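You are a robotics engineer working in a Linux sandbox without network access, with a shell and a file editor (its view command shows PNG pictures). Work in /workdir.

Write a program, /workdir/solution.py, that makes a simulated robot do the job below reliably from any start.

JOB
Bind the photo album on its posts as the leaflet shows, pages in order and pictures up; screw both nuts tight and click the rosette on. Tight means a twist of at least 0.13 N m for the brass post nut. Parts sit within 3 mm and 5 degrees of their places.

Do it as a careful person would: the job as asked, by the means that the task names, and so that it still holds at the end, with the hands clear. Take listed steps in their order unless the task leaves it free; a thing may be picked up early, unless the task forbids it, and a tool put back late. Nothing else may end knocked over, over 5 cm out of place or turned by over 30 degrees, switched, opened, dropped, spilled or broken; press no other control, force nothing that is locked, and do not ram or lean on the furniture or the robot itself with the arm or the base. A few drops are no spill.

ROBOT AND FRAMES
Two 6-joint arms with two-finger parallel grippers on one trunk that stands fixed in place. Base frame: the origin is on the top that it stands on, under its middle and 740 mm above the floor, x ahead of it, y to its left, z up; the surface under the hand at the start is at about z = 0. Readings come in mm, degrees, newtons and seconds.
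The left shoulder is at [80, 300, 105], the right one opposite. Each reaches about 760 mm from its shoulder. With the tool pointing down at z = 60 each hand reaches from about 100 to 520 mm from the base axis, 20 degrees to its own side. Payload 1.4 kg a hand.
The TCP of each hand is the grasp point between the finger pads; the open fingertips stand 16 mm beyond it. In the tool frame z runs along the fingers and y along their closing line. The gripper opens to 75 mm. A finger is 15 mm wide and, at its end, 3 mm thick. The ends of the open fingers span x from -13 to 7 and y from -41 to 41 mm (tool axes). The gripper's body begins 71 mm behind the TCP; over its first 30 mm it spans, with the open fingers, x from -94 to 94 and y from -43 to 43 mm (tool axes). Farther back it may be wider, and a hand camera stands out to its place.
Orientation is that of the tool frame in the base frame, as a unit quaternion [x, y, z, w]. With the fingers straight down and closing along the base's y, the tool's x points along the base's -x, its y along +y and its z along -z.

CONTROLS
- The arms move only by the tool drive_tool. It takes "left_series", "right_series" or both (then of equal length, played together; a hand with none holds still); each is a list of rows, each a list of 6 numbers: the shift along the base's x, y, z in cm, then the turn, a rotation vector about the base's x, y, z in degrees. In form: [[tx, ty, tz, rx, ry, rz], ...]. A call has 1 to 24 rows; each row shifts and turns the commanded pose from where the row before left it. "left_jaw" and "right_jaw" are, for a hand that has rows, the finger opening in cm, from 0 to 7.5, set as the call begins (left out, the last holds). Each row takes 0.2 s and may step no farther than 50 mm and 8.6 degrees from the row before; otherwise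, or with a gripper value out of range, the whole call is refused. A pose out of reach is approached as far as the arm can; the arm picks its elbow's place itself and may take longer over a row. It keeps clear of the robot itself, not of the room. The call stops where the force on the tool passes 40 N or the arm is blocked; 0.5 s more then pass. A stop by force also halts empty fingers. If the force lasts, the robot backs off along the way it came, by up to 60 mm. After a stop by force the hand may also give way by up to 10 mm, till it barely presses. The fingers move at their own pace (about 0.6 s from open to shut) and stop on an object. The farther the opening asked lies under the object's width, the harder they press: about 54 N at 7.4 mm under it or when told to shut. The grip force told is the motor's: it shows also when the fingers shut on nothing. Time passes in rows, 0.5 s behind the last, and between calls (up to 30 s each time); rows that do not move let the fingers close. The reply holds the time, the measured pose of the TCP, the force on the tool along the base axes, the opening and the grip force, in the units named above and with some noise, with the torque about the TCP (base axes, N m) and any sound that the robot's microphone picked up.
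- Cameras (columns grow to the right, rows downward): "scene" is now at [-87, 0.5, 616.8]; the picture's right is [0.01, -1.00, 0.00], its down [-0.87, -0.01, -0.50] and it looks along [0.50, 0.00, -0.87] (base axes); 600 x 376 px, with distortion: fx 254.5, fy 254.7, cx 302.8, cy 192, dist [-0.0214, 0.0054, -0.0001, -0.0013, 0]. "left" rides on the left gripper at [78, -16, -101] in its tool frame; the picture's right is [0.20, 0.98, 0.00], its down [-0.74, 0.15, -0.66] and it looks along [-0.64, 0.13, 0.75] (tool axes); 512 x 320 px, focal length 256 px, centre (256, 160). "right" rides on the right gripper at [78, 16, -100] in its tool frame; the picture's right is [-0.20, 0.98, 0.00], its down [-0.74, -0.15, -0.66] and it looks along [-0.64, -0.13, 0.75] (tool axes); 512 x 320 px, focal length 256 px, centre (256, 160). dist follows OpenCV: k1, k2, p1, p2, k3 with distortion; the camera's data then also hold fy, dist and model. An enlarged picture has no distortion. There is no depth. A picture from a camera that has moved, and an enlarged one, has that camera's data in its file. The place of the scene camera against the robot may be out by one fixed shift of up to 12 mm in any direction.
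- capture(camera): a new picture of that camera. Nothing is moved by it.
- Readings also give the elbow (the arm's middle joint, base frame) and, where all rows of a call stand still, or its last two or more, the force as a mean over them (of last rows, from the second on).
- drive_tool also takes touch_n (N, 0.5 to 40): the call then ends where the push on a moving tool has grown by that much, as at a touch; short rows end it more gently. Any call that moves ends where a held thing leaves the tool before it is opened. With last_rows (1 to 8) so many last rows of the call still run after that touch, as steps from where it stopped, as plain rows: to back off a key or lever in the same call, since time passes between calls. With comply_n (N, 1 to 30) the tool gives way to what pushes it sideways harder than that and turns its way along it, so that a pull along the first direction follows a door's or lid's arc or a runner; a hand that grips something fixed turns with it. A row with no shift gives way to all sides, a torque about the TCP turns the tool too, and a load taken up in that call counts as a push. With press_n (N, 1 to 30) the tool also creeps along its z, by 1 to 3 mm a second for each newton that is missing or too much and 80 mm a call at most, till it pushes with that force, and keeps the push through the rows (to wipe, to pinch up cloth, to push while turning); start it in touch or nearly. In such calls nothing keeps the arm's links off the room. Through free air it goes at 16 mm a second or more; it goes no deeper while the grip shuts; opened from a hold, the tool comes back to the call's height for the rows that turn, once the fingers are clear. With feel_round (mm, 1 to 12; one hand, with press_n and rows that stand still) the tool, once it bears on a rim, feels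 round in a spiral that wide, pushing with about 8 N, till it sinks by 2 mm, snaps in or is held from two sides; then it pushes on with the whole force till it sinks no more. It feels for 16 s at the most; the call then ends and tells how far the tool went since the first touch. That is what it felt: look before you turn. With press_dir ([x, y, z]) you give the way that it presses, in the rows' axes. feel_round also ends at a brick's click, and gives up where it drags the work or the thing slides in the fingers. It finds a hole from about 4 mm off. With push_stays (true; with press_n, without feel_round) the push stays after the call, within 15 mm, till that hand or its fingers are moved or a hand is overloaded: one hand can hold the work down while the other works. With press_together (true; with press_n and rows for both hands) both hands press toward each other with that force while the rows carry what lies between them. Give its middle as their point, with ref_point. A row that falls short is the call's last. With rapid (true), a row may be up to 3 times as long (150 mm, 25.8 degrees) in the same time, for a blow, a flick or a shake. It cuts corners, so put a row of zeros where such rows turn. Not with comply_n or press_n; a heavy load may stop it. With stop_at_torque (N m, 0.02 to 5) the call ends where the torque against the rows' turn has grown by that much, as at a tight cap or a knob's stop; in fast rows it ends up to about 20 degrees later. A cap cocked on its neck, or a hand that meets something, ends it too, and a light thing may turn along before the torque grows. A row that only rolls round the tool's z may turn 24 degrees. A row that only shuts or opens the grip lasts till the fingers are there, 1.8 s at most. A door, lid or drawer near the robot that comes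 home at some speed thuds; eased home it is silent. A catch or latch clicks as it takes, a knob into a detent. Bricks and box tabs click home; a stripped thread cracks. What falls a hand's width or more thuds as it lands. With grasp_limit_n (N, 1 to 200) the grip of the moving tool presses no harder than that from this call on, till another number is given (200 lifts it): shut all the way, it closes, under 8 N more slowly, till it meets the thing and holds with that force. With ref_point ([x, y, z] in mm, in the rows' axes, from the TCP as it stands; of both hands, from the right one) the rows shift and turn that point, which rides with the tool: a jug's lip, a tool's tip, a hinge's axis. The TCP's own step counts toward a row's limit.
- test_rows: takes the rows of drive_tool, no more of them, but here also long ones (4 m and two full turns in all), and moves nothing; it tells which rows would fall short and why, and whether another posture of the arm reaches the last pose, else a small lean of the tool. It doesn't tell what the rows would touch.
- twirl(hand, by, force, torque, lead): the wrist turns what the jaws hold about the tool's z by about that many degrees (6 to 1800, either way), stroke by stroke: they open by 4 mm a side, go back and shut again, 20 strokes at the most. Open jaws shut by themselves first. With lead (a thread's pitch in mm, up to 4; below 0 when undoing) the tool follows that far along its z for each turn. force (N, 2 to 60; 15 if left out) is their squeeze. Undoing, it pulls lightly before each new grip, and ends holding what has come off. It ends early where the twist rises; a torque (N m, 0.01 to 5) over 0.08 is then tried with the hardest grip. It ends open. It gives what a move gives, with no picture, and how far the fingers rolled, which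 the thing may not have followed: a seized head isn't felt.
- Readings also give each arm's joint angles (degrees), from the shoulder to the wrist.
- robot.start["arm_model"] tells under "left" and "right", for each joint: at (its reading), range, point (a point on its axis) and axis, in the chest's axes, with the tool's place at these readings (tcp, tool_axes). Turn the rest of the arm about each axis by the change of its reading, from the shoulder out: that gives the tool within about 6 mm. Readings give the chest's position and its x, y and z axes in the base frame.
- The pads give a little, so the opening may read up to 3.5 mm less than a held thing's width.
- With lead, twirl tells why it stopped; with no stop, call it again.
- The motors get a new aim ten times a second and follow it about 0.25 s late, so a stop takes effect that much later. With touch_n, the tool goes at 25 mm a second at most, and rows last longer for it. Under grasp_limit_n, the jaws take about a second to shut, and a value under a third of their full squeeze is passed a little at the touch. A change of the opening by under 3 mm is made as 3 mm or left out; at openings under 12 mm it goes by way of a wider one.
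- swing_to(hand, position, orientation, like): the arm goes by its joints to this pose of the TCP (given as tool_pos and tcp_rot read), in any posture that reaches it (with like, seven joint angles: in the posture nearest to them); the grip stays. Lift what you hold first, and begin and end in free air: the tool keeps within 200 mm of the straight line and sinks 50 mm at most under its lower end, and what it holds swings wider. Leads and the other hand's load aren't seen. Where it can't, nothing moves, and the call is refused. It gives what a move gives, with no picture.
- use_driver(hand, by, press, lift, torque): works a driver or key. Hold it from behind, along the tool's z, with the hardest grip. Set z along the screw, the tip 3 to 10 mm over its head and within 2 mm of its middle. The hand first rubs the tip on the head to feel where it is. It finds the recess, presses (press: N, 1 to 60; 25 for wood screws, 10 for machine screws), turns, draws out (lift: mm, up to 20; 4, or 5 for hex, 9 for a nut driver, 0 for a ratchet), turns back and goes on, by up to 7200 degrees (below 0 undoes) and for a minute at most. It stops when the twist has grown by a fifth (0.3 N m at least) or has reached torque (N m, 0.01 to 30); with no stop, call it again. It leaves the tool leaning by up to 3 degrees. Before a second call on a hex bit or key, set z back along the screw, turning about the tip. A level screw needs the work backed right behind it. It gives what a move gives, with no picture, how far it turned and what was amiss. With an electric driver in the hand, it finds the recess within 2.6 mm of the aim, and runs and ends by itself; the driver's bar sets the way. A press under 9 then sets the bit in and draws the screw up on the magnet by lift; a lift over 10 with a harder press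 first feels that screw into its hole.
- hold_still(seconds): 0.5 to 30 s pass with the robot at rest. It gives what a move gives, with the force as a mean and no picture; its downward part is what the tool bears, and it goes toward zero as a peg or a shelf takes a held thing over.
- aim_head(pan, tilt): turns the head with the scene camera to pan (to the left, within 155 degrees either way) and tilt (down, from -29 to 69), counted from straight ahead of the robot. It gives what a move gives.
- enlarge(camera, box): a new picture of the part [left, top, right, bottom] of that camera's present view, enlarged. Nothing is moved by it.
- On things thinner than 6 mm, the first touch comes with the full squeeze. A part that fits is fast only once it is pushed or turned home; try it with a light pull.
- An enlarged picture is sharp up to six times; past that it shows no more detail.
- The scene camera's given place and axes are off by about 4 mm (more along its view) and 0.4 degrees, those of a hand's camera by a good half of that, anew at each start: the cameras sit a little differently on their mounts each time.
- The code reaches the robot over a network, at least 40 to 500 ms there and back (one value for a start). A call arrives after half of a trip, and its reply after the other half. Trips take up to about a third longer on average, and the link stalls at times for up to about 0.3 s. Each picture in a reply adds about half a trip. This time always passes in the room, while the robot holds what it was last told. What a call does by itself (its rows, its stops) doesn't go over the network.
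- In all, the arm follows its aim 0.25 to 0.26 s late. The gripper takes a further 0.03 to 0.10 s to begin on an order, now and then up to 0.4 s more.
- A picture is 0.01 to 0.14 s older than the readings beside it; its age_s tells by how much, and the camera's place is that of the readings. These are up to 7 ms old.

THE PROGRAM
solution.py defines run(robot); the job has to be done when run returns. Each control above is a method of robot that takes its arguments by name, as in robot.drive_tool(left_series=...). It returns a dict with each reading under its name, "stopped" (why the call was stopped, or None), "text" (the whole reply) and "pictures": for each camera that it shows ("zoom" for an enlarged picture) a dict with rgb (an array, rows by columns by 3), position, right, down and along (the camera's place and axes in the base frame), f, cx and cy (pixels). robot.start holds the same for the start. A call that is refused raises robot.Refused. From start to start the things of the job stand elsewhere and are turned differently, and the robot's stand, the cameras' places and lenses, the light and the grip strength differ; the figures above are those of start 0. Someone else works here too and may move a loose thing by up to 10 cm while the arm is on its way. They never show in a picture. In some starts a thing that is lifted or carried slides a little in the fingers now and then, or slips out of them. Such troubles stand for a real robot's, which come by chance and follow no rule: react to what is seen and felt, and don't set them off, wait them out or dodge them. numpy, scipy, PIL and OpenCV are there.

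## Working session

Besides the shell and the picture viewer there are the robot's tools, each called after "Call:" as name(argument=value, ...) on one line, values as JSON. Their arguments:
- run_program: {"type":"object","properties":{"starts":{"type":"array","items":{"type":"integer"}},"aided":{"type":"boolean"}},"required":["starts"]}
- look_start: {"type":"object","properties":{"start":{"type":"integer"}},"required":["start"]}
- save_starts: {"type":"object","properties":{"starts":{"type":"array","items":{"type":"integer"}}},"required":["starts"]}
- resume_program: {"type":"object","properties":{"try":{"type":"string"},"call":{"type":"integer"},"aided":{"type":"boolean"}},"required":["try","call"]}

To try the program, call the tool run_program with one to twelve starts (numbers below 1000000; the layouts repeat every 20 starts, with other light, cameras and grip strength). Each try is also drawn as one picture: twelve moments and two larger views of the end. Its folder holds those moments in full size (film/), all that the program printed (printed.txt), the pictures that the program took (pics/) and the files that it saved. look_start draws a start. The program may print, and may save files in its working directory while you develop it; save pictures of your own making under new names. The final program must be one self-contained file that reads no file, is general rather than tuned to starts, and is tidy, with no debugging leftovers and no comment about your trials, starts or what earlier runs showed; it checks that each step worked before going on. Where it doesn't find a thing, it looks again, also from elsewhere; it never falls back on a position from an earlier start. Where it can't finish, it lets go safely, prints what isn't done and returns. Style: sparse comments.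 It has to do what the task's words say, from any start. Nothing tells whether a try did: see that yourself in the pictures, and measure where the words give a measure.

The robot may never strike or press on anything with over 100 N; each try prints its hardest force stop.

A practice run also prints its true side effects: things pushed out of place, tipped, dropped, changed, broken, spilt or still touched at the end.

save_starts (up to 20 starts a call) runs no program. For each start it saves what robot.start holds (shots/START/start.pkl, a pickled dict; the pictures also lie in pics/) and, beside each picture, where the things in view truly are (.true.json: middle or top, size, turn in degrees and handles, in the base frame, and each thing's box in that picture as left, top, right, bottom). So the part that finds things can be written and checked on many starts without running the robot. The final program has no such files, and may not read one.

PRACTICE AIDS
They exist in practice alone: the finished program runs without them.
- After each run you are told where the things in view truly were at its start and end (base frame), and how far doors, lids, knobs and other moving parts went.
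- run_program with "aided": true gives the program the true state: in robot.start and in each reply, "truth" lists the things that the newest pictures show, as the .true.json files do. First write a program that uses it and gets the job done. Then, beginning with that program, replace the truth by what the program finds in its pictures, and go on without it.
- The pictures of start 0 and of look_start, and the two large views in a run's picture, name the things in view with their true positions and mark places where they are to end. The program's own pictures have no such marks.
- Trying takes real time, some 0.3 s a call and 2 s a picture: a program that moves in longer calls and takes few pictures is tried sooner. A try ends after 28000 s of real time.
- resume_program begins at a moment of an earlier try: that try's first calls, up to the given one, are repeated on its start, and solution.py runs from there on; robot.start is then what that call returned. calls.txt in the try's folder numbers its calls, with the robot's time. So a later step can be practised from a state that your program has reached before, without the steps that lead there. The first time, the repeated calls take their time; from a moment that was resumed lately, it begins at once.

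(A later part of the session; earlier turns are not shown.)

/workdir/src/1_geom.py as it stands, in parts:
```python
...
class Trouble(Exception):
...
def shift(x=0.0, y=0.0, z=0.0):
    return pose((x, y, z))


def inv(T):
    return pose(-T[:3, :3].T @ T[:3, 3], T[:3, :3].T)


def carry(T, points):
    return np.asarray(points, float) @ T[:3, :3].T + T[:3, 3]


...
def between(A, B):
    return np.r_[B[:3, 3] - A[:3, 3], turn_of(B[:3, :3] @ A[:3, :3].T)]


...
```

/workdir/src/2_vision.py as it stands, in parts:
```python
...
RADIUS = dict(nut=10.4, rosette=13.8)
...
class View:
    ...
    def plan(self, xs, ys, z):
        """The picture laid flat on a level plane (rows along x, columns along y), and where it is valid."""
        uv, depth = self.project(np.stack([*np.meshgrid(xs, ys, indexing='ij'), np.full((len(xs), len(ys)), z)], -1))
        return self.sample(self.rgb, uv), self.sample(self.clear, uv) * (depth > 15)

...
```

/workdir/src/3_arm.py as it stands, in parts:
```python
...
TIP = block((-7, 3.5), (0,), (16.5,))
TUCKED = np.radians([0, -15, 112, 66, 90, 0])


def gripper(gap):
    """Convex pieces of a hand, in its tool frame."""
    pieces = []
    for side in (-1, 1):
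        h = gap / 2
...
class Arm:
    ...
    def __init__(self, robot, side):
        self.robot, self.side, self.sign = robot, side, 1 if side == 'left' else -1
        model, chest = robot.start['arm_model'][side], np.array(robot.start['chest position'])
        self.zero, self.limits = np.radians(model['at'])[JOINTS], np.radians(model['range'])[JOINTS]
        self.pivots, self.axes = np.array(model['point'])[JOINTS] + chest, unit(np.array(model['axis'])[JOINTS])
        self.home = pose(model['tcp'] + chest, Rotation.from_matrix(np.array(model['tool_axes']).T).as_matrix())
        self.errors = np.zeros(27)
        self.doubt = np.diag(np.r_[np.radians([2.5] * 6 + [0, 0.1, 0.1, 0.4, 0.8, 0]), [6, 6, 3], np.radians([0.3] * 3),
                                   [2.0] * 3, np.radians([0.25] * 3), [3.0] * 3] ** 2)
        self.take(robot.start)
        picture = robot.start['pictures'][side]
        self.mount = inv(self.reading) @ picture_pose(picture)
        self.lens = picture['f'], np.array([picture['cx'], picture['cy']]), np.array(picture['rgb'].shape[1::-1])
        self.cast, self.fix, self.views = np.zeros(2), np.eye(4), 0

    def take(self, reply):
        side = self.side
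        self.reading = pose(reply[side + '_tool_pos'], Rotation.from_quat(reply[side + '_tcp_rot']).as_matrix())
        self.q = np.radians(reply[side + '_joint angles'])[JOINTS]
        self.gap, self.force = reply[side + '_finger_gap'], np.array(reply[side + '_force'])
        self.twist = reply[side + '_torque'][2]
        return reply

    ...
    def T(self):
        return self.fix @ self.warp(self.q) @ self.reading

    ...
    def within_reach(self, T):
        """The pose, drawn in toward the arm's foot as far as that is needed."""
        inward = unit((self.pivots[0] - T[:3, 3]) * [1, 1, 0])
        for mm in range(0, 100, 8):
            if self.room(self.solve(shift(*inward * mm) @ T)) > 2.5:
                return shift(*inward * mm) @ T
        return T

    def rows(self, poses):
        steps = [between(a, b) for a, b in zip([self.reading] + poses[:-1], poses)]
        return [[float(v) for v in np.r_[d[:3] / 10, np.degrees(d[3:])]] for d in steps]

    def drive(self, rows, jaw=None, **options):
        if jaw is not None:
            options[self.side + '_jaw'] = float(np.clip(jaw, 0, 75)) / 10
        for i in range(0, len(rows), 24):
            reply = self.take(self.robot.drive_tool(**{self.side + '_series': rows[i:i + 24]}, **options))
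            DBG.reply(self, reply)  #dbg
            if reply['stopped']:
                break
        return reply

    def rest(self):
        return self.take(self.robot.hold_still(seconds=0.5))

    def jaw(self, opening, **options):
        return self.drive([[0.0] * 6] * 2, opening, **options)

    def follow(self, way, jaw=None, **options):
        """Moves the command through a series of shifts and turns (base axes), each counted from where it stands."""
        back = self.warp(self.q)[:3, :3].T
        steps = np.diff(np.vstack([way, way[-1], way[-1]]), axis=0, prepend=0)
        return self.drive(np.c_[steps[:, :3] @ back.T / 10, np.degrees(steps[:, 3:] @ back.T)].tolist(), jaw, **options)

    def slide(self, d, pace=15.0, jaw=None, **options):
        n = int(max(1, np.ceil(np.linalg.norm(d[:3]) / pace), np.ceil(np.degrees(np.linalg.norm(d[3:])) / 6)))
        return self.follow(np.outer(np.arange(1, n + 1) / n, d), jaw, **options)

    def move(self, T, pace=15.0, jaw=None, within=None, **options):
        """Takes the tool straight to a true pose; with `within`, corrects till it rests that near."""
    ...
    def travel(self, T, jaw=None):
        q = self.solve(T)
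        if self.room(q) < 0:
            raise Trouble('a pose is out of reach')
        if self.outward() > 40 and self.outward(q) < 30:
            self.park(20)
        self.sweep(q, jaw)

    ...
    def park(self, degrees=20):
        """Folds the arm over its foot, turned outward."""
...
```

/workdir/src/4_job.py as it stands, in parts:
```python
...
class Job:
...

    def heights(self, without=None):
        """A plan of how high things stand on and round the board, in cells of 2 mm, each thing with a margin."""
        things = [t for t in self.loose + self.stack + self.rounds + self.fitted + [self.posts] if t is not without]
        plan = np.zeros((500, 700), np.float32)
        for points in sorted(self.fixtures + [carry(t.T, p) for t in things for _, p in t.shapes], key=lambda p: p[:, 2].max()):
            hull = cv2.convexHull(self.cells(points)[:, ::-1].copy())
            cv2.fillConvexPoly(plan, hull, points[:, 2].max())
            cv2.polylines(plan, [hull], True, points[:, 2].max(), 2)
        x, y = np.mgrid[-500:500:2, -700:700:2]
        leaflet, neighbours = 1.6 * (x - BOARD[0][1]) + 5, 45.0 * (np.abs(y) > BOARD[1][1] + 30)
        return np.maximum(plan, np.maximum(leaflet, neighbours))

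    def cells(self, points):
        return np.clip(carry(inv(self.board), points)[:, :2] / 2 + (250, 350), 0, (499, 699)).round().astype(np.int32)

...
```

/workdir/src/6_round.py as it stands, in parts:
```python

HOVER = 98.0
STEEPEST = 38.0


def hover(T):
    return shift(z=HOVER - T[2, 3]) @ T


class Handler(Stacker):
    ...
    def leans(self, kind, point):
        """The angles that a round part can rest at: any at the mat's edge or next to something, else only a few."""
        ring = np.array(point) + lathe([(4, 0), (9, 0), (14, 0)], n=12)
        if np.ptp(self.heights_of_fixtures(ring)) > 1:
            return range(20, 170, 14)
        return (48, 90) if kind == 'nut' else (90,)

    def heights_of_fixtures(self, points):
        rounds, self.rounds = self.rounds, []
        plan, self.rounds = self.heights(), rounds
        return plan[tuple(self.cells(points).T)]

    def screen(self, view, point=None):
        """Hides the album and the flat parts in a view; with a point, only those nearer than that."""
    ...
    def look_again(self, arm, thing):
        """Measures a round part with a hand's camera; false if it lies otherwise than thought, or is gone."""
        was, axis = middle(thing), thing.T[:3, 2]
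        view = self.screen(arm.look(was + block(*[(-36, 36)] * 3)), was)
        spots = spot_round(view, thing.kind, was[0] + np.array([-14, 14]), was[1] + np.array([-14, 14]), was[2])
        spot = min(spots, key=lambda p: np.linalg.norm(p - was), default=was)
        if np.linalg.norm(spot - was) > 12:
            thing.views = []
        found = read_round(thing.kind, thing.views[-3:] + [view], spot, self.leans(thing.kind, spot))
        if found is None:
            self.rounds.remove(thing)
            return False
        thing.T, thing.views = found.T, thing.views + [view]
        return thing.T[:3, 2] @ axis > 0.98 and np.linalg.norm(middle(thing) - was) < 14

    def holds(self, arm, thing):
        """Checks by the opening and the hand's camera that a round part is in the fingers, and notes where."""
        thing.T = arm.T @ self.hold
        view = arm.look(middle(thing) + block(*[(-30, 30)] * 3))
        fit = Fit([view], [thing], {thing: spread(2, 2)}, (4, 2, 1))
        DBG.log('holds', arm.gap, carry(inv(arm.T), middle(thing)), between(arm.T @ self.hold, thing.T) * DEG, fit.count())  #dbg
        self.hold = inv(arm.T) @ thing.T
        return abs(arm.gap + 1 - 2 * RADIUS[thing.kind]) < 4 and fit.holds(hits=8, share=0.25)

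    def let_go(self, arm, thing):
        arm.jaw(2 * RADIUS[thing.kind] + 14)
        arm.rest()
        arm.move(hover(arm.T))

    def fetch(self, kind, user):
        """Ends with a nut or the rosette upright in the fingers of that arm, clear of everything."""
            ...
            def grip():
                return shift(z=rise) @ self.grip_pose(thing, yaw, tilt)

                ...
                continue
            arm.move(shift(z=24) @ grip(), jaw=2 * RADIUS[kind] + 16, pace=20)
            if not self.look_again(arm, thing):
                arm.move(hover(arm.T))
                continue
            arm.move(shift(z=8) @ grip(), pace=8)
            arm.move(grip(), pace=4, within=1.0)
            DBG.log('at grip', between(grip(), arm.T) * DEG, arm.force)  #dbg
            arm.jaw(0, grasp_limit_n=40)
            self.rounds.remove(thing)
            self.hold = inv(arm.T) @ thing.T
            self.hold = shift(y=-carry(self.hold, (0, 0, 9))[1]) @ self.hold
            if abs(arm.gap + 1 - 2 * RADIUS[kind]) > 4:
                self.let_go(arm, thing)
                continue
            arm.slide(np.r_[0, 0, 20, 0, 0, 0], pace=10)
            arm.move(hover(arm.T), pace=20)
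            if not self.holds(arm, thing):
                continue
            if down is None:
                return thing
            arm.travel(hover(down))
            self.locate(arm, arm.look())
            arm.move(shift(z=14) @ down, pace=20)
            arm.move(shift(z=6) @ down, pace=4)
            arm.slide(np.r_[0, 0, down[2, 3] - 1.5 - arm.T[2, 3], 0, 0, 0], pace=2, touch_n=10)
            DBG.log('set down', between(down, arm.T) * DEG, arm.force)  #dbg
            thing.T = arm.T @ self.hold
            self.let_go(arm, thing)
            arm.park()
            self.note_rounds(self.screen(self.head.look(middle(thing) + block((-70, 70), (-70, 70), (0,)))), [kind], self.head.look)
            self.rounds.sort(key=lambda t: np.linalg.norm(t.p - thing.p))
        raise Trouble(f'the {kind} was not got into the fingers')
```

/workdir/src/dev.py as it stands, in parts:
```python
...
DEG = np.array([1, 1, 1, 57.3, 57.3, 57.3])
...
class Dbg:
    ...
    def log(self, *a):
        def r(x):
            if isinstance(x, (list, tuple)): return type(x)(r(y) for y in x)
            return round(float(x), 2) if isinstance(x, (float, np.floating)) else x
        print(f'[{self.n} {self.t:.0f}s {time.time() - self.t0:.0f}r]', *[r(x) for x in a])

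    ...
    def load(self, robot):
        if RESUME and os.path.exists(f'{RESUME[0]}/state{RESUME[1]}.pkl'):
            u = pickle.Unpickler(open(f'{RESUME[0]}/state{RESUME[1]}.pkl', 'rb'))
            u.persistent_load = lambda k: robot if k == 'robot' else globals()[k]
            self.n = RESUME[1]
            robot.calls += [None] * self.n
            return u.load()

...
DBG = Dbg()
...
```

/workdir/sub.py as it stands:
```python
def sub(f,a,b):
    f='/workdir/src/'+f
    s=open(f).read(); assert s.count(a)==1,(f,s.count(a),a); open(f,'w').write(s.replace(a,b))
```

```bash
cd /workdir && cat /tmp/e15.py; cat replay.py; cat sub.py; cat lib.py
```

```text
def run(robot):
    job = DBG.load(robot)
    arm=job.arms[0];thing=job.ros;k=2;yaw=-105
    for i in range(10):
        miss=job.track_round(arm,thing,k)
        if miss[2]<4 and np.linalg.norm(miss[:2])<0.8: break
        arm.slide(between(arm.T, job.over(k, yaw, 2.5)) * [.8, .8, 1, 1, 1, 0], pace=4)
    DBG.save(job)
    for i in range(9):
        r=arm.slide(np.r_[0,0,-2,0,0,0],pace=2)
        DBG.log('push',r['stopped'],arm.T[:3,3],arm.force,arm.gap,r['text'][-200:] if 'ound' in r['text'] else '')
        try: job.track_round(arm,thing,k)
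        except Trouble: pass
        DBG.log('TRUE',DBG.truth(robot,'rosette'))
        if r['stopped'] or arm.force[2]>35: break
    DBG.save(job)
    arm.jaw(45);arm.slide(np.r_[0,0,25,0,0,0]);job.depth(arm,thing,2)
    DBG.save(job)
"""replay.py RUNDIR [upto] [old] [from=STATE_RUNDIR:N]"""
import sys,pickle,os,shutil
run=sys.argv[1];d=f'/workdir/runs/{run}'
src=open(d+'/solution.py' if 'old' in sys.argv else '/workdir/solution.py').read()
G={'__name__':'sol'};exec(compile(src,'solution.py','exec'),G)
old=pickle.load(open(d+'/rec.pkl','rb'))
nums=[int(a) for a in sys.argv[2:] if a.isdigit()]
fr=[a[5:] for a in sys.argv if a.startswith('from=')]
if fr:
    r,_,n=fr[0].rpartition(':');G['RESUME']=(f'/workdir/runs/{r or run}',int(n))
elif 'old' not in sys.argv: G['RESUME']=None
shutil.rmtree('/tmp/ov',ignore_errors=True);os.makedirs('/tmp/ov')
G['DBG'].draw='/tmp/ov'
class R:
    class Refused(Exception):pass
    def __getattr__(s,n): raise SystemExit('end of record')
G['_run'](G['Recorder'](R(),old,min([len(old)-1]+nums)))
def sub(f,a,b):
    f='/workdir/src/'+f
    s=open(f).read(); assert s.count(a)==1,(f,s.count(a),a); open(f,'w').write(s.replace(a,b))
import pickle,numpy as np,cv2,sys
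G={'__name__':'s'};exec(compile(open('/workdir/solution.py').read(),'solution.py','exec'),G)
globals().update({k:v for k,v in G.items() if not k.startswith('__')})
class R0:
    start=pickle.load(open('/workdir/shots/0/start.pkl','rb'))
    class Refused(Exception):pass
def state(run,n):
    u=pickle.Unpickler(open(f'/workdir/runs/{run}/state{n}.pkl','rb'));u.persistent_load=lambda k:R0 if k=='robot' else G[k]
    return u.load()
```

```bash
cd /workdir && cat /tmp/g1.py; python3 - <<'E'
import json,glob
for s in range(20):
    t=json.load(open(glob.glob(f'/workdir/shots/{s}/pics/*scene.true.json')[0]))
    t=t if isinstance(t,list) else t.get('things',t)
    if s==0: print([ (x['name'],[round(v) for v in x['centre']],x.get('yaw'),x.get('tilt')) for x in t])
    print(s,[x['name'] for x in t if (x.get('tilt') or 0)>3],len(t),end='; ')
E
grep -h "refind\|'top'\| top " runs/016_start0/log.txt | cut -c1-170 | head -14
```

```text
import sys;sys.path.insert(0,'/workdir')
from lib import *
import io,contextlib
job=state('016_start0',467)
P={'blue':(341,282),'yellow':(515,-108),'pink':(515,282),'green':(254,282),'orange':(428,-108),'cover':(428,282)}
parts=list(P.items())+[('spacer',p) for p in ((255,-108),(305,-108),(355,-108),(455,87),(505,87))]
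rng=np.random.default_rng(int(sys.argv[1]))
for dx,dy in ((0,0),(-50,50),(0,50),(0,100),(0,200)):
    for a in job.arms:
        a.errors=np.zeros(27);a.errors[:6]=np.radians(rng.normal(0,float(sys.argv[2]),6))
    job.posts.T=shift(350+dx,87+dy,9);job.stack=[]
    out=[]
    for kind,(x,y) in parts:
        b=io.StringIO()
        with contextlib.redirect_stdout(b): job.grips(Thing(kind,shift(x+dx,y+dy,19)))
        out.append(kind[:2]+b.getvalue().split('grips')[1][len(kind)+1:].strip().replace(' ','').replace("[('",' ').replace("',",'').replace(')]','').replace('left','L').replace('right','R'))
    print((dx,dy),*out)
[('blue album page', [341, 282, 23], -90.0, 0), ('brown spacer strip', [255, -108, 21], -90.0, 0), ('yellow album page', [515, -108, 23], -90.0, 0), ('brown spacer strip', [305, -108, 21], -90.0, 0), ('pink album page', [515, 282, 23], -90.0, 0), ('brown spacer strip', [355, -108, 21], -90.0, 0), ('green album page', [254, 282, 23], -90.0, 0), ('brown spacer strip', [455, 87, 21], -90.0, 0), ('orange album page', [428, -108, 23], -90.0, 0), ('brown spacer strip', [505, 87, 21], -90.0, 0), ('teal front cover', [428, 282, 24], -90.0, 0), ('brass post nut', [187, 244, 10], -90.0, 90), ('brass post nut', [143, 143, 7], 139.0, 0), ('red rosette stud', [239, 66, 15], -153.0, 0), ('letter e block', [418, -282, 21], -93.0, 0), ('heart block', [344, -282, 21], -89.0, 0)]
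0 ['brass post nut'] 16; 1 [] 16; 2 [] 16; 3 [] 16; 4 ['red rosette stud'] 16; 5 [] 16; 6 [] 16; 7 [] 16; 8 [] 16; 9 [] 16; 10 [] 16; 11 ['brass post nut'] 16; 12 ['red rosette stud'] 16; 13 [] 16; 14 ['brass post nut'] 16; 15 [] 16; 16 [] 16; 17 ['brass post nut'] 16; 18 [] 16; 19 [] 16; [439 452s] refind cover [-0.46  0.71 -0.45 -0.04  0.   -0.01] (139, 0.74)
[441 455s] refind cover [ 0.29  0.49  0.77  0.08 -0.01  0.09] (172, 0.71)
[450 465s] posts [360.02  91.44   9.  ] 0.15 [(23, 0.79), (33, 0.97)] top [-0.02 -0.25 36.56  0.11  0.17 -0.33] [(180, 0.89), (148, 0.79)]
```

```bash
cd /workdir && grep -h "refind" runs/01[4-6]*/log.txt | sed 's/.*refind //; s/\[.*\]//' | tr '\n' ' '; echo; grep -h "in hand" runs/01[4-6]*/log.txt | sed 's/.*in hand //' | head -30; grep -h " top " runs/01[4-6]*/log.txt | sed 's/.*posts //' | cut -c1-150 | head -14
```

```text
blue  (218, 0.97) blue  (247, 0.92) spacer  (83, 0.94) spacer  (113, 0.86) yellow  (138, 0.87) yellow  (240, 0.92) spacer  (81, 0.94) spacer  (118, 0.89) blue  (223, 1.0) blue  (260, 0.98) blue  (217, 0.97) blue  (250, 0.94) spacer  (84, 0.97) spacer  (115, 0.87) yellow  (187, 0.9) yellow  (212, 0.91) spacer  (84, 0.95) spacer  (112, 0.85) pink  (220, 0.98) pink  (265, 0.99) spacer  (81, 0.93) spacer  (113, 0.87) green  (218, 0.98) green  (245, 0.91) spacer  (95, 0.88) spacer  (115, 0.84) orange  (157, 0.89) orange  (217, 0.9) spacer  (70, 0.91) spacer  (108, 0.86) cover  (146, 0.77) cover  (170, 0.71) blue  (112, 0.51) blue  (141, 0.52) blue  (227, 1.0) blue  (272, 0.99) cover  (139, 0.74) cover  (172, 0.71) 
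[ 0.88 -0.04 -0.15 -0.24  0.4  -0.16] (209, 0.86) 55.2
[ 1.18  0.56  0.51 -0.41 -0.29 -0.18] (89, 0.89) 15.0
[ 0.99  0.08 -0.45 -0.16 -0.01 -0.08] (234, 0.87) 54.9
[ 0.21  1.56 -0.32 -0.23 -0.76 -0.19] (93, 0.95) 15.1
[ 0.26 -0.33  0.01 -0.04  0.14  0.13] (209, 0.91) 55.1
[ 1.47  0.22 -0.28 -0.33  0.4   0.14] (224, 0.85) 55.2
[ 0.95  0.22 -0.38 -0.17 -0.49 -0.14] (90, 0.92) 15.0
[ 2.1   1.14  0.44 -0.03 -0.24  0.07] (226, 0.83) 55.0
[-0.33  1.01 -0.31 -0.39 -0.66 -0.03] (88, 0.9) 15.0
[ 0.81 -1.28  0.16  0.14  0.85 -0.05] (214, 0.88) 55.2
[ 1.44  0.44  0.09 -0.17 -0.16  0.1 ] (87, 0.85) 15.1
[ 0.8   0.31  0.12 -0.19  0.8   0.12] (205, 0.79) 55.2
[ 0.59 -1.97 -0.03 -0.05 -0.65 -0.28] (89, 0.93) 14.8
[ 1.17  1.36 -0.11 -0.03 -0.11  0.22] (229, 0.84) 55.2
[ 0.26 -1.83  0.05 -0.28 -0.53 -0.24] (93, 0.93) 15.0
[-1.35  0.18  2.55  1.17 -0.69  0.17] (159, 0.76) 55.2
[-0.51  0.28  0.47 -0.21 -0.39  0.17] (190, 0.75) 55.2
[-0.    1.39  0.58  0.07  0.95  0.17] (239, 0.9) 55.0
[-0.36 -0.38  1.97  0.75 -0.73  0.03] (166, 0.79) 55.2
[360.13  91.04   9.  ] 0.38 [(27, 0.93), (29, 0.94)] top [ 0.29  0.26 -0.18 -0.08  1.28 -0.32] [(149, 0.78), (79, 0.52)]
[359.64  91.33   9.  ] 0.12 [(29, 1.0), (32, 1.0)] top [-0.73 -0.53  5.54 -0.04  0.22 -0.06] [(370, 0.94), (266, 0.83)]
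[359.68  91.16   9.  ] 0.07 [(28, 0.97), (31, 0.97)] top [-0.83 -0.56  8.6  -0.03  0.19 -0.06] [(164, 0.82), (76, 0.49)]
[359.46  91.33   9.  ] 0.1 [(27, 0.93), (32, 1.0)] top [-0.55  0.09 12.66 -0.02 -0.07 -0.11] [(382, 0.97), (275, 0.83)]
[357.04 128.94   9.  ] -0.16 [(29, 1.0), (25, 0.81)] top [ 0.26  0.8  -0.33  0.06  1.14 -0.1 ] [(143, 0.79), (70, 0.47)]
[360.23  91.22   9.  ] 0.29 [(27, 0.93), (32, 1.0)] top [ 0.37  0.24 -0.15  0.1   1.32 -0.09] [(158, 0.83), (30, 0.19)]
[360.34  91.75   9.  ] 0.27 [(28, 0.97), (32, 1.0)] top [ 0.12  0.4   5.77  0.03  0.14 -0.12] [(374, 0.96), (299, 0.84)]
[359.68  91.38   9.  ] 0.23 [(28, 0.97), (32, 1.0)] top [ 0.13  0.43  8.81  0.04 -0.24 -0.16] [(108, 0.55), (156, 0.9)]
[359.33  91.34   9.  ] 0.12 [(26, 0.9), (31, 0.97)] top [ 0.21  0.75 12.64 -0.11 -0.12 -0.06] [(380, 0.97), (316, 0.85)]
[359.63  91.31   9.  ] 0.25 [(26, 0.9), (30, 0.94)] top [ 0.38 -0.21 15.7  -0.06 -0.35 -0.09] [(181, 0.91), (144, 0.88)]
[359.65  91.28   9.  ] 0.17 [(25, 0.86), (33, 1.0)] top [-0.68 -0.09 19.78 -0.05  0.12  0.06] [(381, 0.96), (330, 0.85)]
[359.46  91.36   9.  ] 0.16 [(28, 0.97), (32, 1.0)] top [-0.78 -0.09 22.71  0.03  0.04 -0.04] [(183, 0.91), (152, 0.89)]
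[359.93  91.3    9.  ] 0.24 [(29, 1.0), (32, 0.97)] top [-0.69  0.59 26.73  0.05  0.11 -0.12] [(384, 0.96), (315, 0.85)]
[359.99  91.38   9.  ] 0.06 [(28, 0.97), (34, 1.0)] top [-0.11  0.21 29.69 -0.09  0.1   0.2 ] [(183, 0.91), (176, 0.88)]
```

```bash
cd /workdir && cp -r src /tmp/src_bak1 && python3 - <<'E'
from sub import sub
# ---- Arm: load bookkeeping
sub('3_arm.py',"""        self.cast, self.fix, self.views = np.zeros(2), np.eye(4), 0
""","""        self.cast, self.fix, self.views = np.zeros(2), np.eye(4), 0
        self.load = self.source = None
""")
sub('3_arm.py',"""            options[self.side + '_jaw'] = float(np.clip(jaw, 0, 75)) / 10
        for i in range(0, len(rows), 24):
            reply = self.take(self.robot.drive_tool(**{self.side + '_series': rows[i:i + 24]}, **options))
            DBG.reply(self, reply)  #dbg
""","""            options[self.side + '_jaw'] = float(np.clip(jaw, 0, 75)) / 10
            self.load = None
        for i in range(0, len(rows), 24):
            reply = self.take(self.robot.drive_tool(**{self.side + '_series': rows[i:i + 24]}, **options))
            DBG.reply(self, reply)  #dbg
            if self.load and self.gap < 6:
                lost, self.load = self.load, None
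                raise Trouble(f'the {lost.kind} part slipped out of the fingers')
""")
sub('3_arm.py',"""    def follow(self,""","""    def grip(self, thing, width):
        \"\"\"Shuts the fingers on a part and tells by their opening whether they have it.\"\"\"
        self.jaw(0, grasp_limit_n=40)
        DBG.log('gripped', thing.kind, self.gap, self.force)  #dbg
        if abs(self.gap + 1 - width) < 4:
            self.load, self.source = thing, self.T
        return self.load is thing

    def release(self):
        self.jaw(self.gap + 16)

    def rise(self):
        if self.T[2, 3] < HOVER - 5:
            self.move(self.within_reach(hover(self.T)))

    def set_down(self, T):
        \"\"\"Lowers what the fingers hold to a tool pose, or till it touches, and leaves it there.\"\"\"
        self.move(shift(z=14) @ T, pace=20)
        self.move(shift(z=6) @ T, pace=4)
        self.slide(np.r_[0, 0, T[2, 3] - 1.5 - self.T[2, 3], 0, 0, 0], pace=2, touch_n=10)
        DBG.log('set down', between(T, self.T) * DEG, self.force)  #dbg
        self.release()
        self.rest()
        self.rise()

    def put_back(self):
        self.travel(self.within_reach(hover(self.source)))
        self.set_down(shift(z=1) @ self.source)

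    def follow(self,""")
sub('3_arm.py',"""TUCKED = np.radians([0, -15, 112, 66, 90, 0])
""","""TUCKED = np.radians([0, -15, 112, 66, 90, 0])
HOVER = 98.0


def hover(T):
    return shift(z=HOVER - T[2, 3]) @ T
""")
sub('6_round.py',"""HOVER = 98.0
STEEPEST = 38.0


def hover(T):
    return shift(z=HOVER - T[2, 3]) @ T
""","""STEEPEST = 38.0
""")
sub('4_job.py',"""    def heights(self, without=None):""","""    def heights(self, *without):""")
sub('4_job.py',"""[self.posts] if t is not without]
        plan""","""[self.posts] if t not in without]
        plan""")
sub('6_round.py',"""        if np.ptp(self.heights_of_fixtures(ring)) > 1:""","""        if np.ptp(self.heights(*self.rounds)[tuple(self.cells(ring).T)]) > 1:""")
sub('6_round.py',"""    def heights_of_fixtures(self, points):
        rounds, self.rounds = self.rounds, []
        plan, self.rounds = self.heights(), rounds
        return plan[tuple(self.cells(points).T)]

""","")
sub('6_round.py',"""    def let_go(self, arm, thing):
        arm.jaw(2 * RADIUS[thing.kind] + 14)
        arm.rest()
        arm.move(hover(arm.T))

""","")
sub('6_round.py',"""            arm.jaw(0, grasp_limit_n=40)
            self.rounds.remove(thing)
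            self.hold = inv(arm.T) @ thing.T
            self.hold = shift(y=-carry(self.hold, (0, 0, 9))[1]) @ self.hold
            if abs(arm.gap + 1 - 2 * RADIUS[kind]) > 4:
                self.let_go(arm, thing)
                continue
            arm.slide(np.r_[0, 0, 20, 0, 0, 0], pace=10)
            arm.move(hover(arm.T), pace=20)
            if not self.holds(arm, thing):
                continue
""","""            self.rounds.remove(thing)
            if not arm.grip(thing, 2 * RADIUS[kind]):
                arm.jaw(2 * RADIUS[kind] + 16)
                arm.rise()
                continue
            self.hold = inv(arm.T) @ thing.T
            self.hold = shift(y=-carry(self.hold, (0, 0, 9))[1]) @ self.hold
            arm.slide(np.r_[0, 0, 20, 0, 0, 0], pace=10)
            arm.move(hover(arm.T), pace=20)
            if not self.holds(arm, thing):
                arm.put_back()
                continue
""")
sub('6_round.py',"""            arm.move(shift(z=14) @ down, pace=20)
            arm.move(shift(z=6) @ down, pace=4)
            arm.slide(np.r_[0, 0, down[2, 3] - 1.5 - arm.T[2, 3], 0, 0, 0], pace=2, touch_n=10)
            DBG.log('set down', between(down, arm.T) * DEG, arm.force)  #dbg
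            thing.T = arm.T @ self.hold
            self.let_go(arm, thing)
            arm.park()
""","""            arm.set_down(down)
            thing.T = down @ self.hold
            arm.park()
""")
sub('6_round.py',"""                arm.move(hover(arm.T))
                continue
            arm.move(shift(z=8)""","""                arm.rise()
                continue
            arm.move(shift(z=8)""")
E
grep -n "heard" src/*.py; python3 - <<'E'
import pickle
c=pickle.load(open('/workdir/runs/032_start0/rec.pkl','rb'))
for i,x in enumerate(c):
    if x and i and 'heard' in x[2] and x[2]['heard']: print(i,repr(x[2]['heard']),x[2]['text'][-300:])
print([k for k in c[-1][2]])
E
grep -A3 "push" /workdir/runs/032_start0/log.txt | grep -v anchor | cut -c1-220 | head -40
```

```text
887 'snap' nt angles: [29.3, -7.2, 0.0, 101.9, 68.9, 70.6, -47.3]
right_elbow: [49.0, -306.0, 366.9]
left joints allow a turn about the tool's z of: [50.0, -190.0]
chest position: [-0.0, -0.0, 105.1]
chest axes: [[1.0, 0.0, 0.0002], [0.0, 1.0, 0.0], [-0.0002, 0.0, 1.0]]
head pan, tilt: [11.9, 54.9]
heard: snap
['stopped', 'text', '6.02 times; it has an f, cx and cy of its own', 'truth', 'pictures']
[863 1142s 107r] push None [353.76  92.47  81.8 ] [ 0.2 -1.4  0.6] 27.0 
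[865 1142s 109r]    track [-0.11 -0.27 -0.17  0.4   0.14 -0.09] (22, 0.54) (36, 0.72) in hand [-1.58  1.25 14.63] miss [ 0.07 -0.95  2.31] lean 3.2 [ 0.2 -1.4  0.6]
[865 1142s 109r] TRUE [([342.0, 88.0, 69.0], 45.0, 1)]
[866 1145s 110r] push None [353.08  93.35  79.1 ] [ 0.3 -1.4  1.5] 27.0 
[868 1145s 111r]    track [ 0.1   0.05 -0.12  0.6  -0.24  0.19] (22, 0.55) (37, 0.74) in hand [-1.58  1.32 14.75] miss [-0.55 -0.05 -1.14] lean 3.65 [ 0.3 -1.4  1.5]
[868 1145s 111r] TRUE [([342.0, 89.0, 65.0], 45.0, 1)]
[869 1147s 114r] push None [353.51  93.07  77.8 ] [-0.5 -0.1  2.3] 27.0 
[871 1147s 117r]    track [-0.16 -0.33 -0.17  0.52 -0.3  -0.11] (18, 0.46) (42, 0.81) in hand [-2.    1.25 14.93] miss [-0.27 -0.53 -2.18] lean 4.16 [-0.5 -0.1  2.3]
[871 1147s 117r] TRUE [([342.0, 89.0, 64.0], 45.0, 1)]
[872 1149s 122r] push None [354.12  93.71  75.94] [ 0.2 -0.9  1.6] 27.0 
[874 1149s 125r]    track [ 0.16 -0.09 -0.18  0.55 -0.07 -0.36] (20, 0.51) (44, 0.83) in hand [-2.1   1.44 15.11] miss [ 0.39 -0.32 -4.53] lean 4.52 [ 0.2 -0.9  1.6]
[874 1149s 125r] TRUE [([342.0, 89.0, 62.0], 45.0, 1)]
[875 1151s 130r] push None [354.16  93.57  74.98] [ 1.4 -2.1  2.4] 27.0 
[877 1151s 132r]    track [ 0.06 -0.08 -0.09  0.   -0.01 -0.23] (20, 0.5) (45, 0.83) in hand [-2.16  1.51 15.19] miss [ 0.5  -0.27 -5.54] lean 4.46 [ 1.4 -2.1  2.4]
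[877 1151s 132r] TRUE [([343.0, 89.0, 61.0], 45.0, 1)]
[878 1154s 136r] push None [354.15  93.95  74.53] [ 1.9 -3.3  7.9] 27.0 
[880 1154s 139r]    track [-0.13 -0.05 -0.08  0.08 -0.16 -0.15] (18, 0.47) (47, 0.89) in hand [-2.26  1.39 15.28] miss [ 0.4  -0.26 -5.81] lean 4.56 [ 1.9 -3.3  7.9]
[880 1154s 139r] TRUE [([342.0, 89.0, 61.0], 45.0, 1)]
[881 1156s 143r] push None [354.5   94.33  74.25] [ 1.7 -2.8  9.5] 27.0 
[883 1156s 146r]    track [ 0.23 -0.12 -0.19  0.23  0.51  0.44] (21, 0.51) (51, 0.88) in hand [-2.32  1.7  15.46] miss [ 0.64 -0.32 -5.98] lean 4.41 [ 1.7 -2.8  9.5]
[883 1156s 146r] TRUE [([343.0, 89.0, 61.0], 45.0, 1)]
[884 1158s 150r] push None [354.68  93.83  74.19] [-0.1 -3.4 13.3] 27.0 
[886 1158s 152r]    track [ 0.18  0.17 -0.12 -0.24  0.4   0.12] (20, 0.53) (48, 0.83) in hand [-2.07  1.87 15.57] miss [ 0.93 -0.14 -6.29] lean 4.09 [-0.1 -3.4 13.3]
[886 1158s 152r] TRUE [([343.0, 89.0, 61.0], 45.0, 2)]
--
[887 1161s 158r] push None [354.37  93.78  72.82] [ 0.2 -3.7 15.1] 27.2 
[889 1161s 161r]    track [ 0.03 -0.14  0.2   0.04  0.41 -0.01] (18, 0.42) (50, 0.83) in hand [-2.19  1.98 15.36] miss [ 0.7  -0.67 -7.29] lean 3.88 [ 0.2 -3.7 15.1]
[889 1161s 161r] TRUE [([343.0, 89.0, 60.0], 45.0, 0)]
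```

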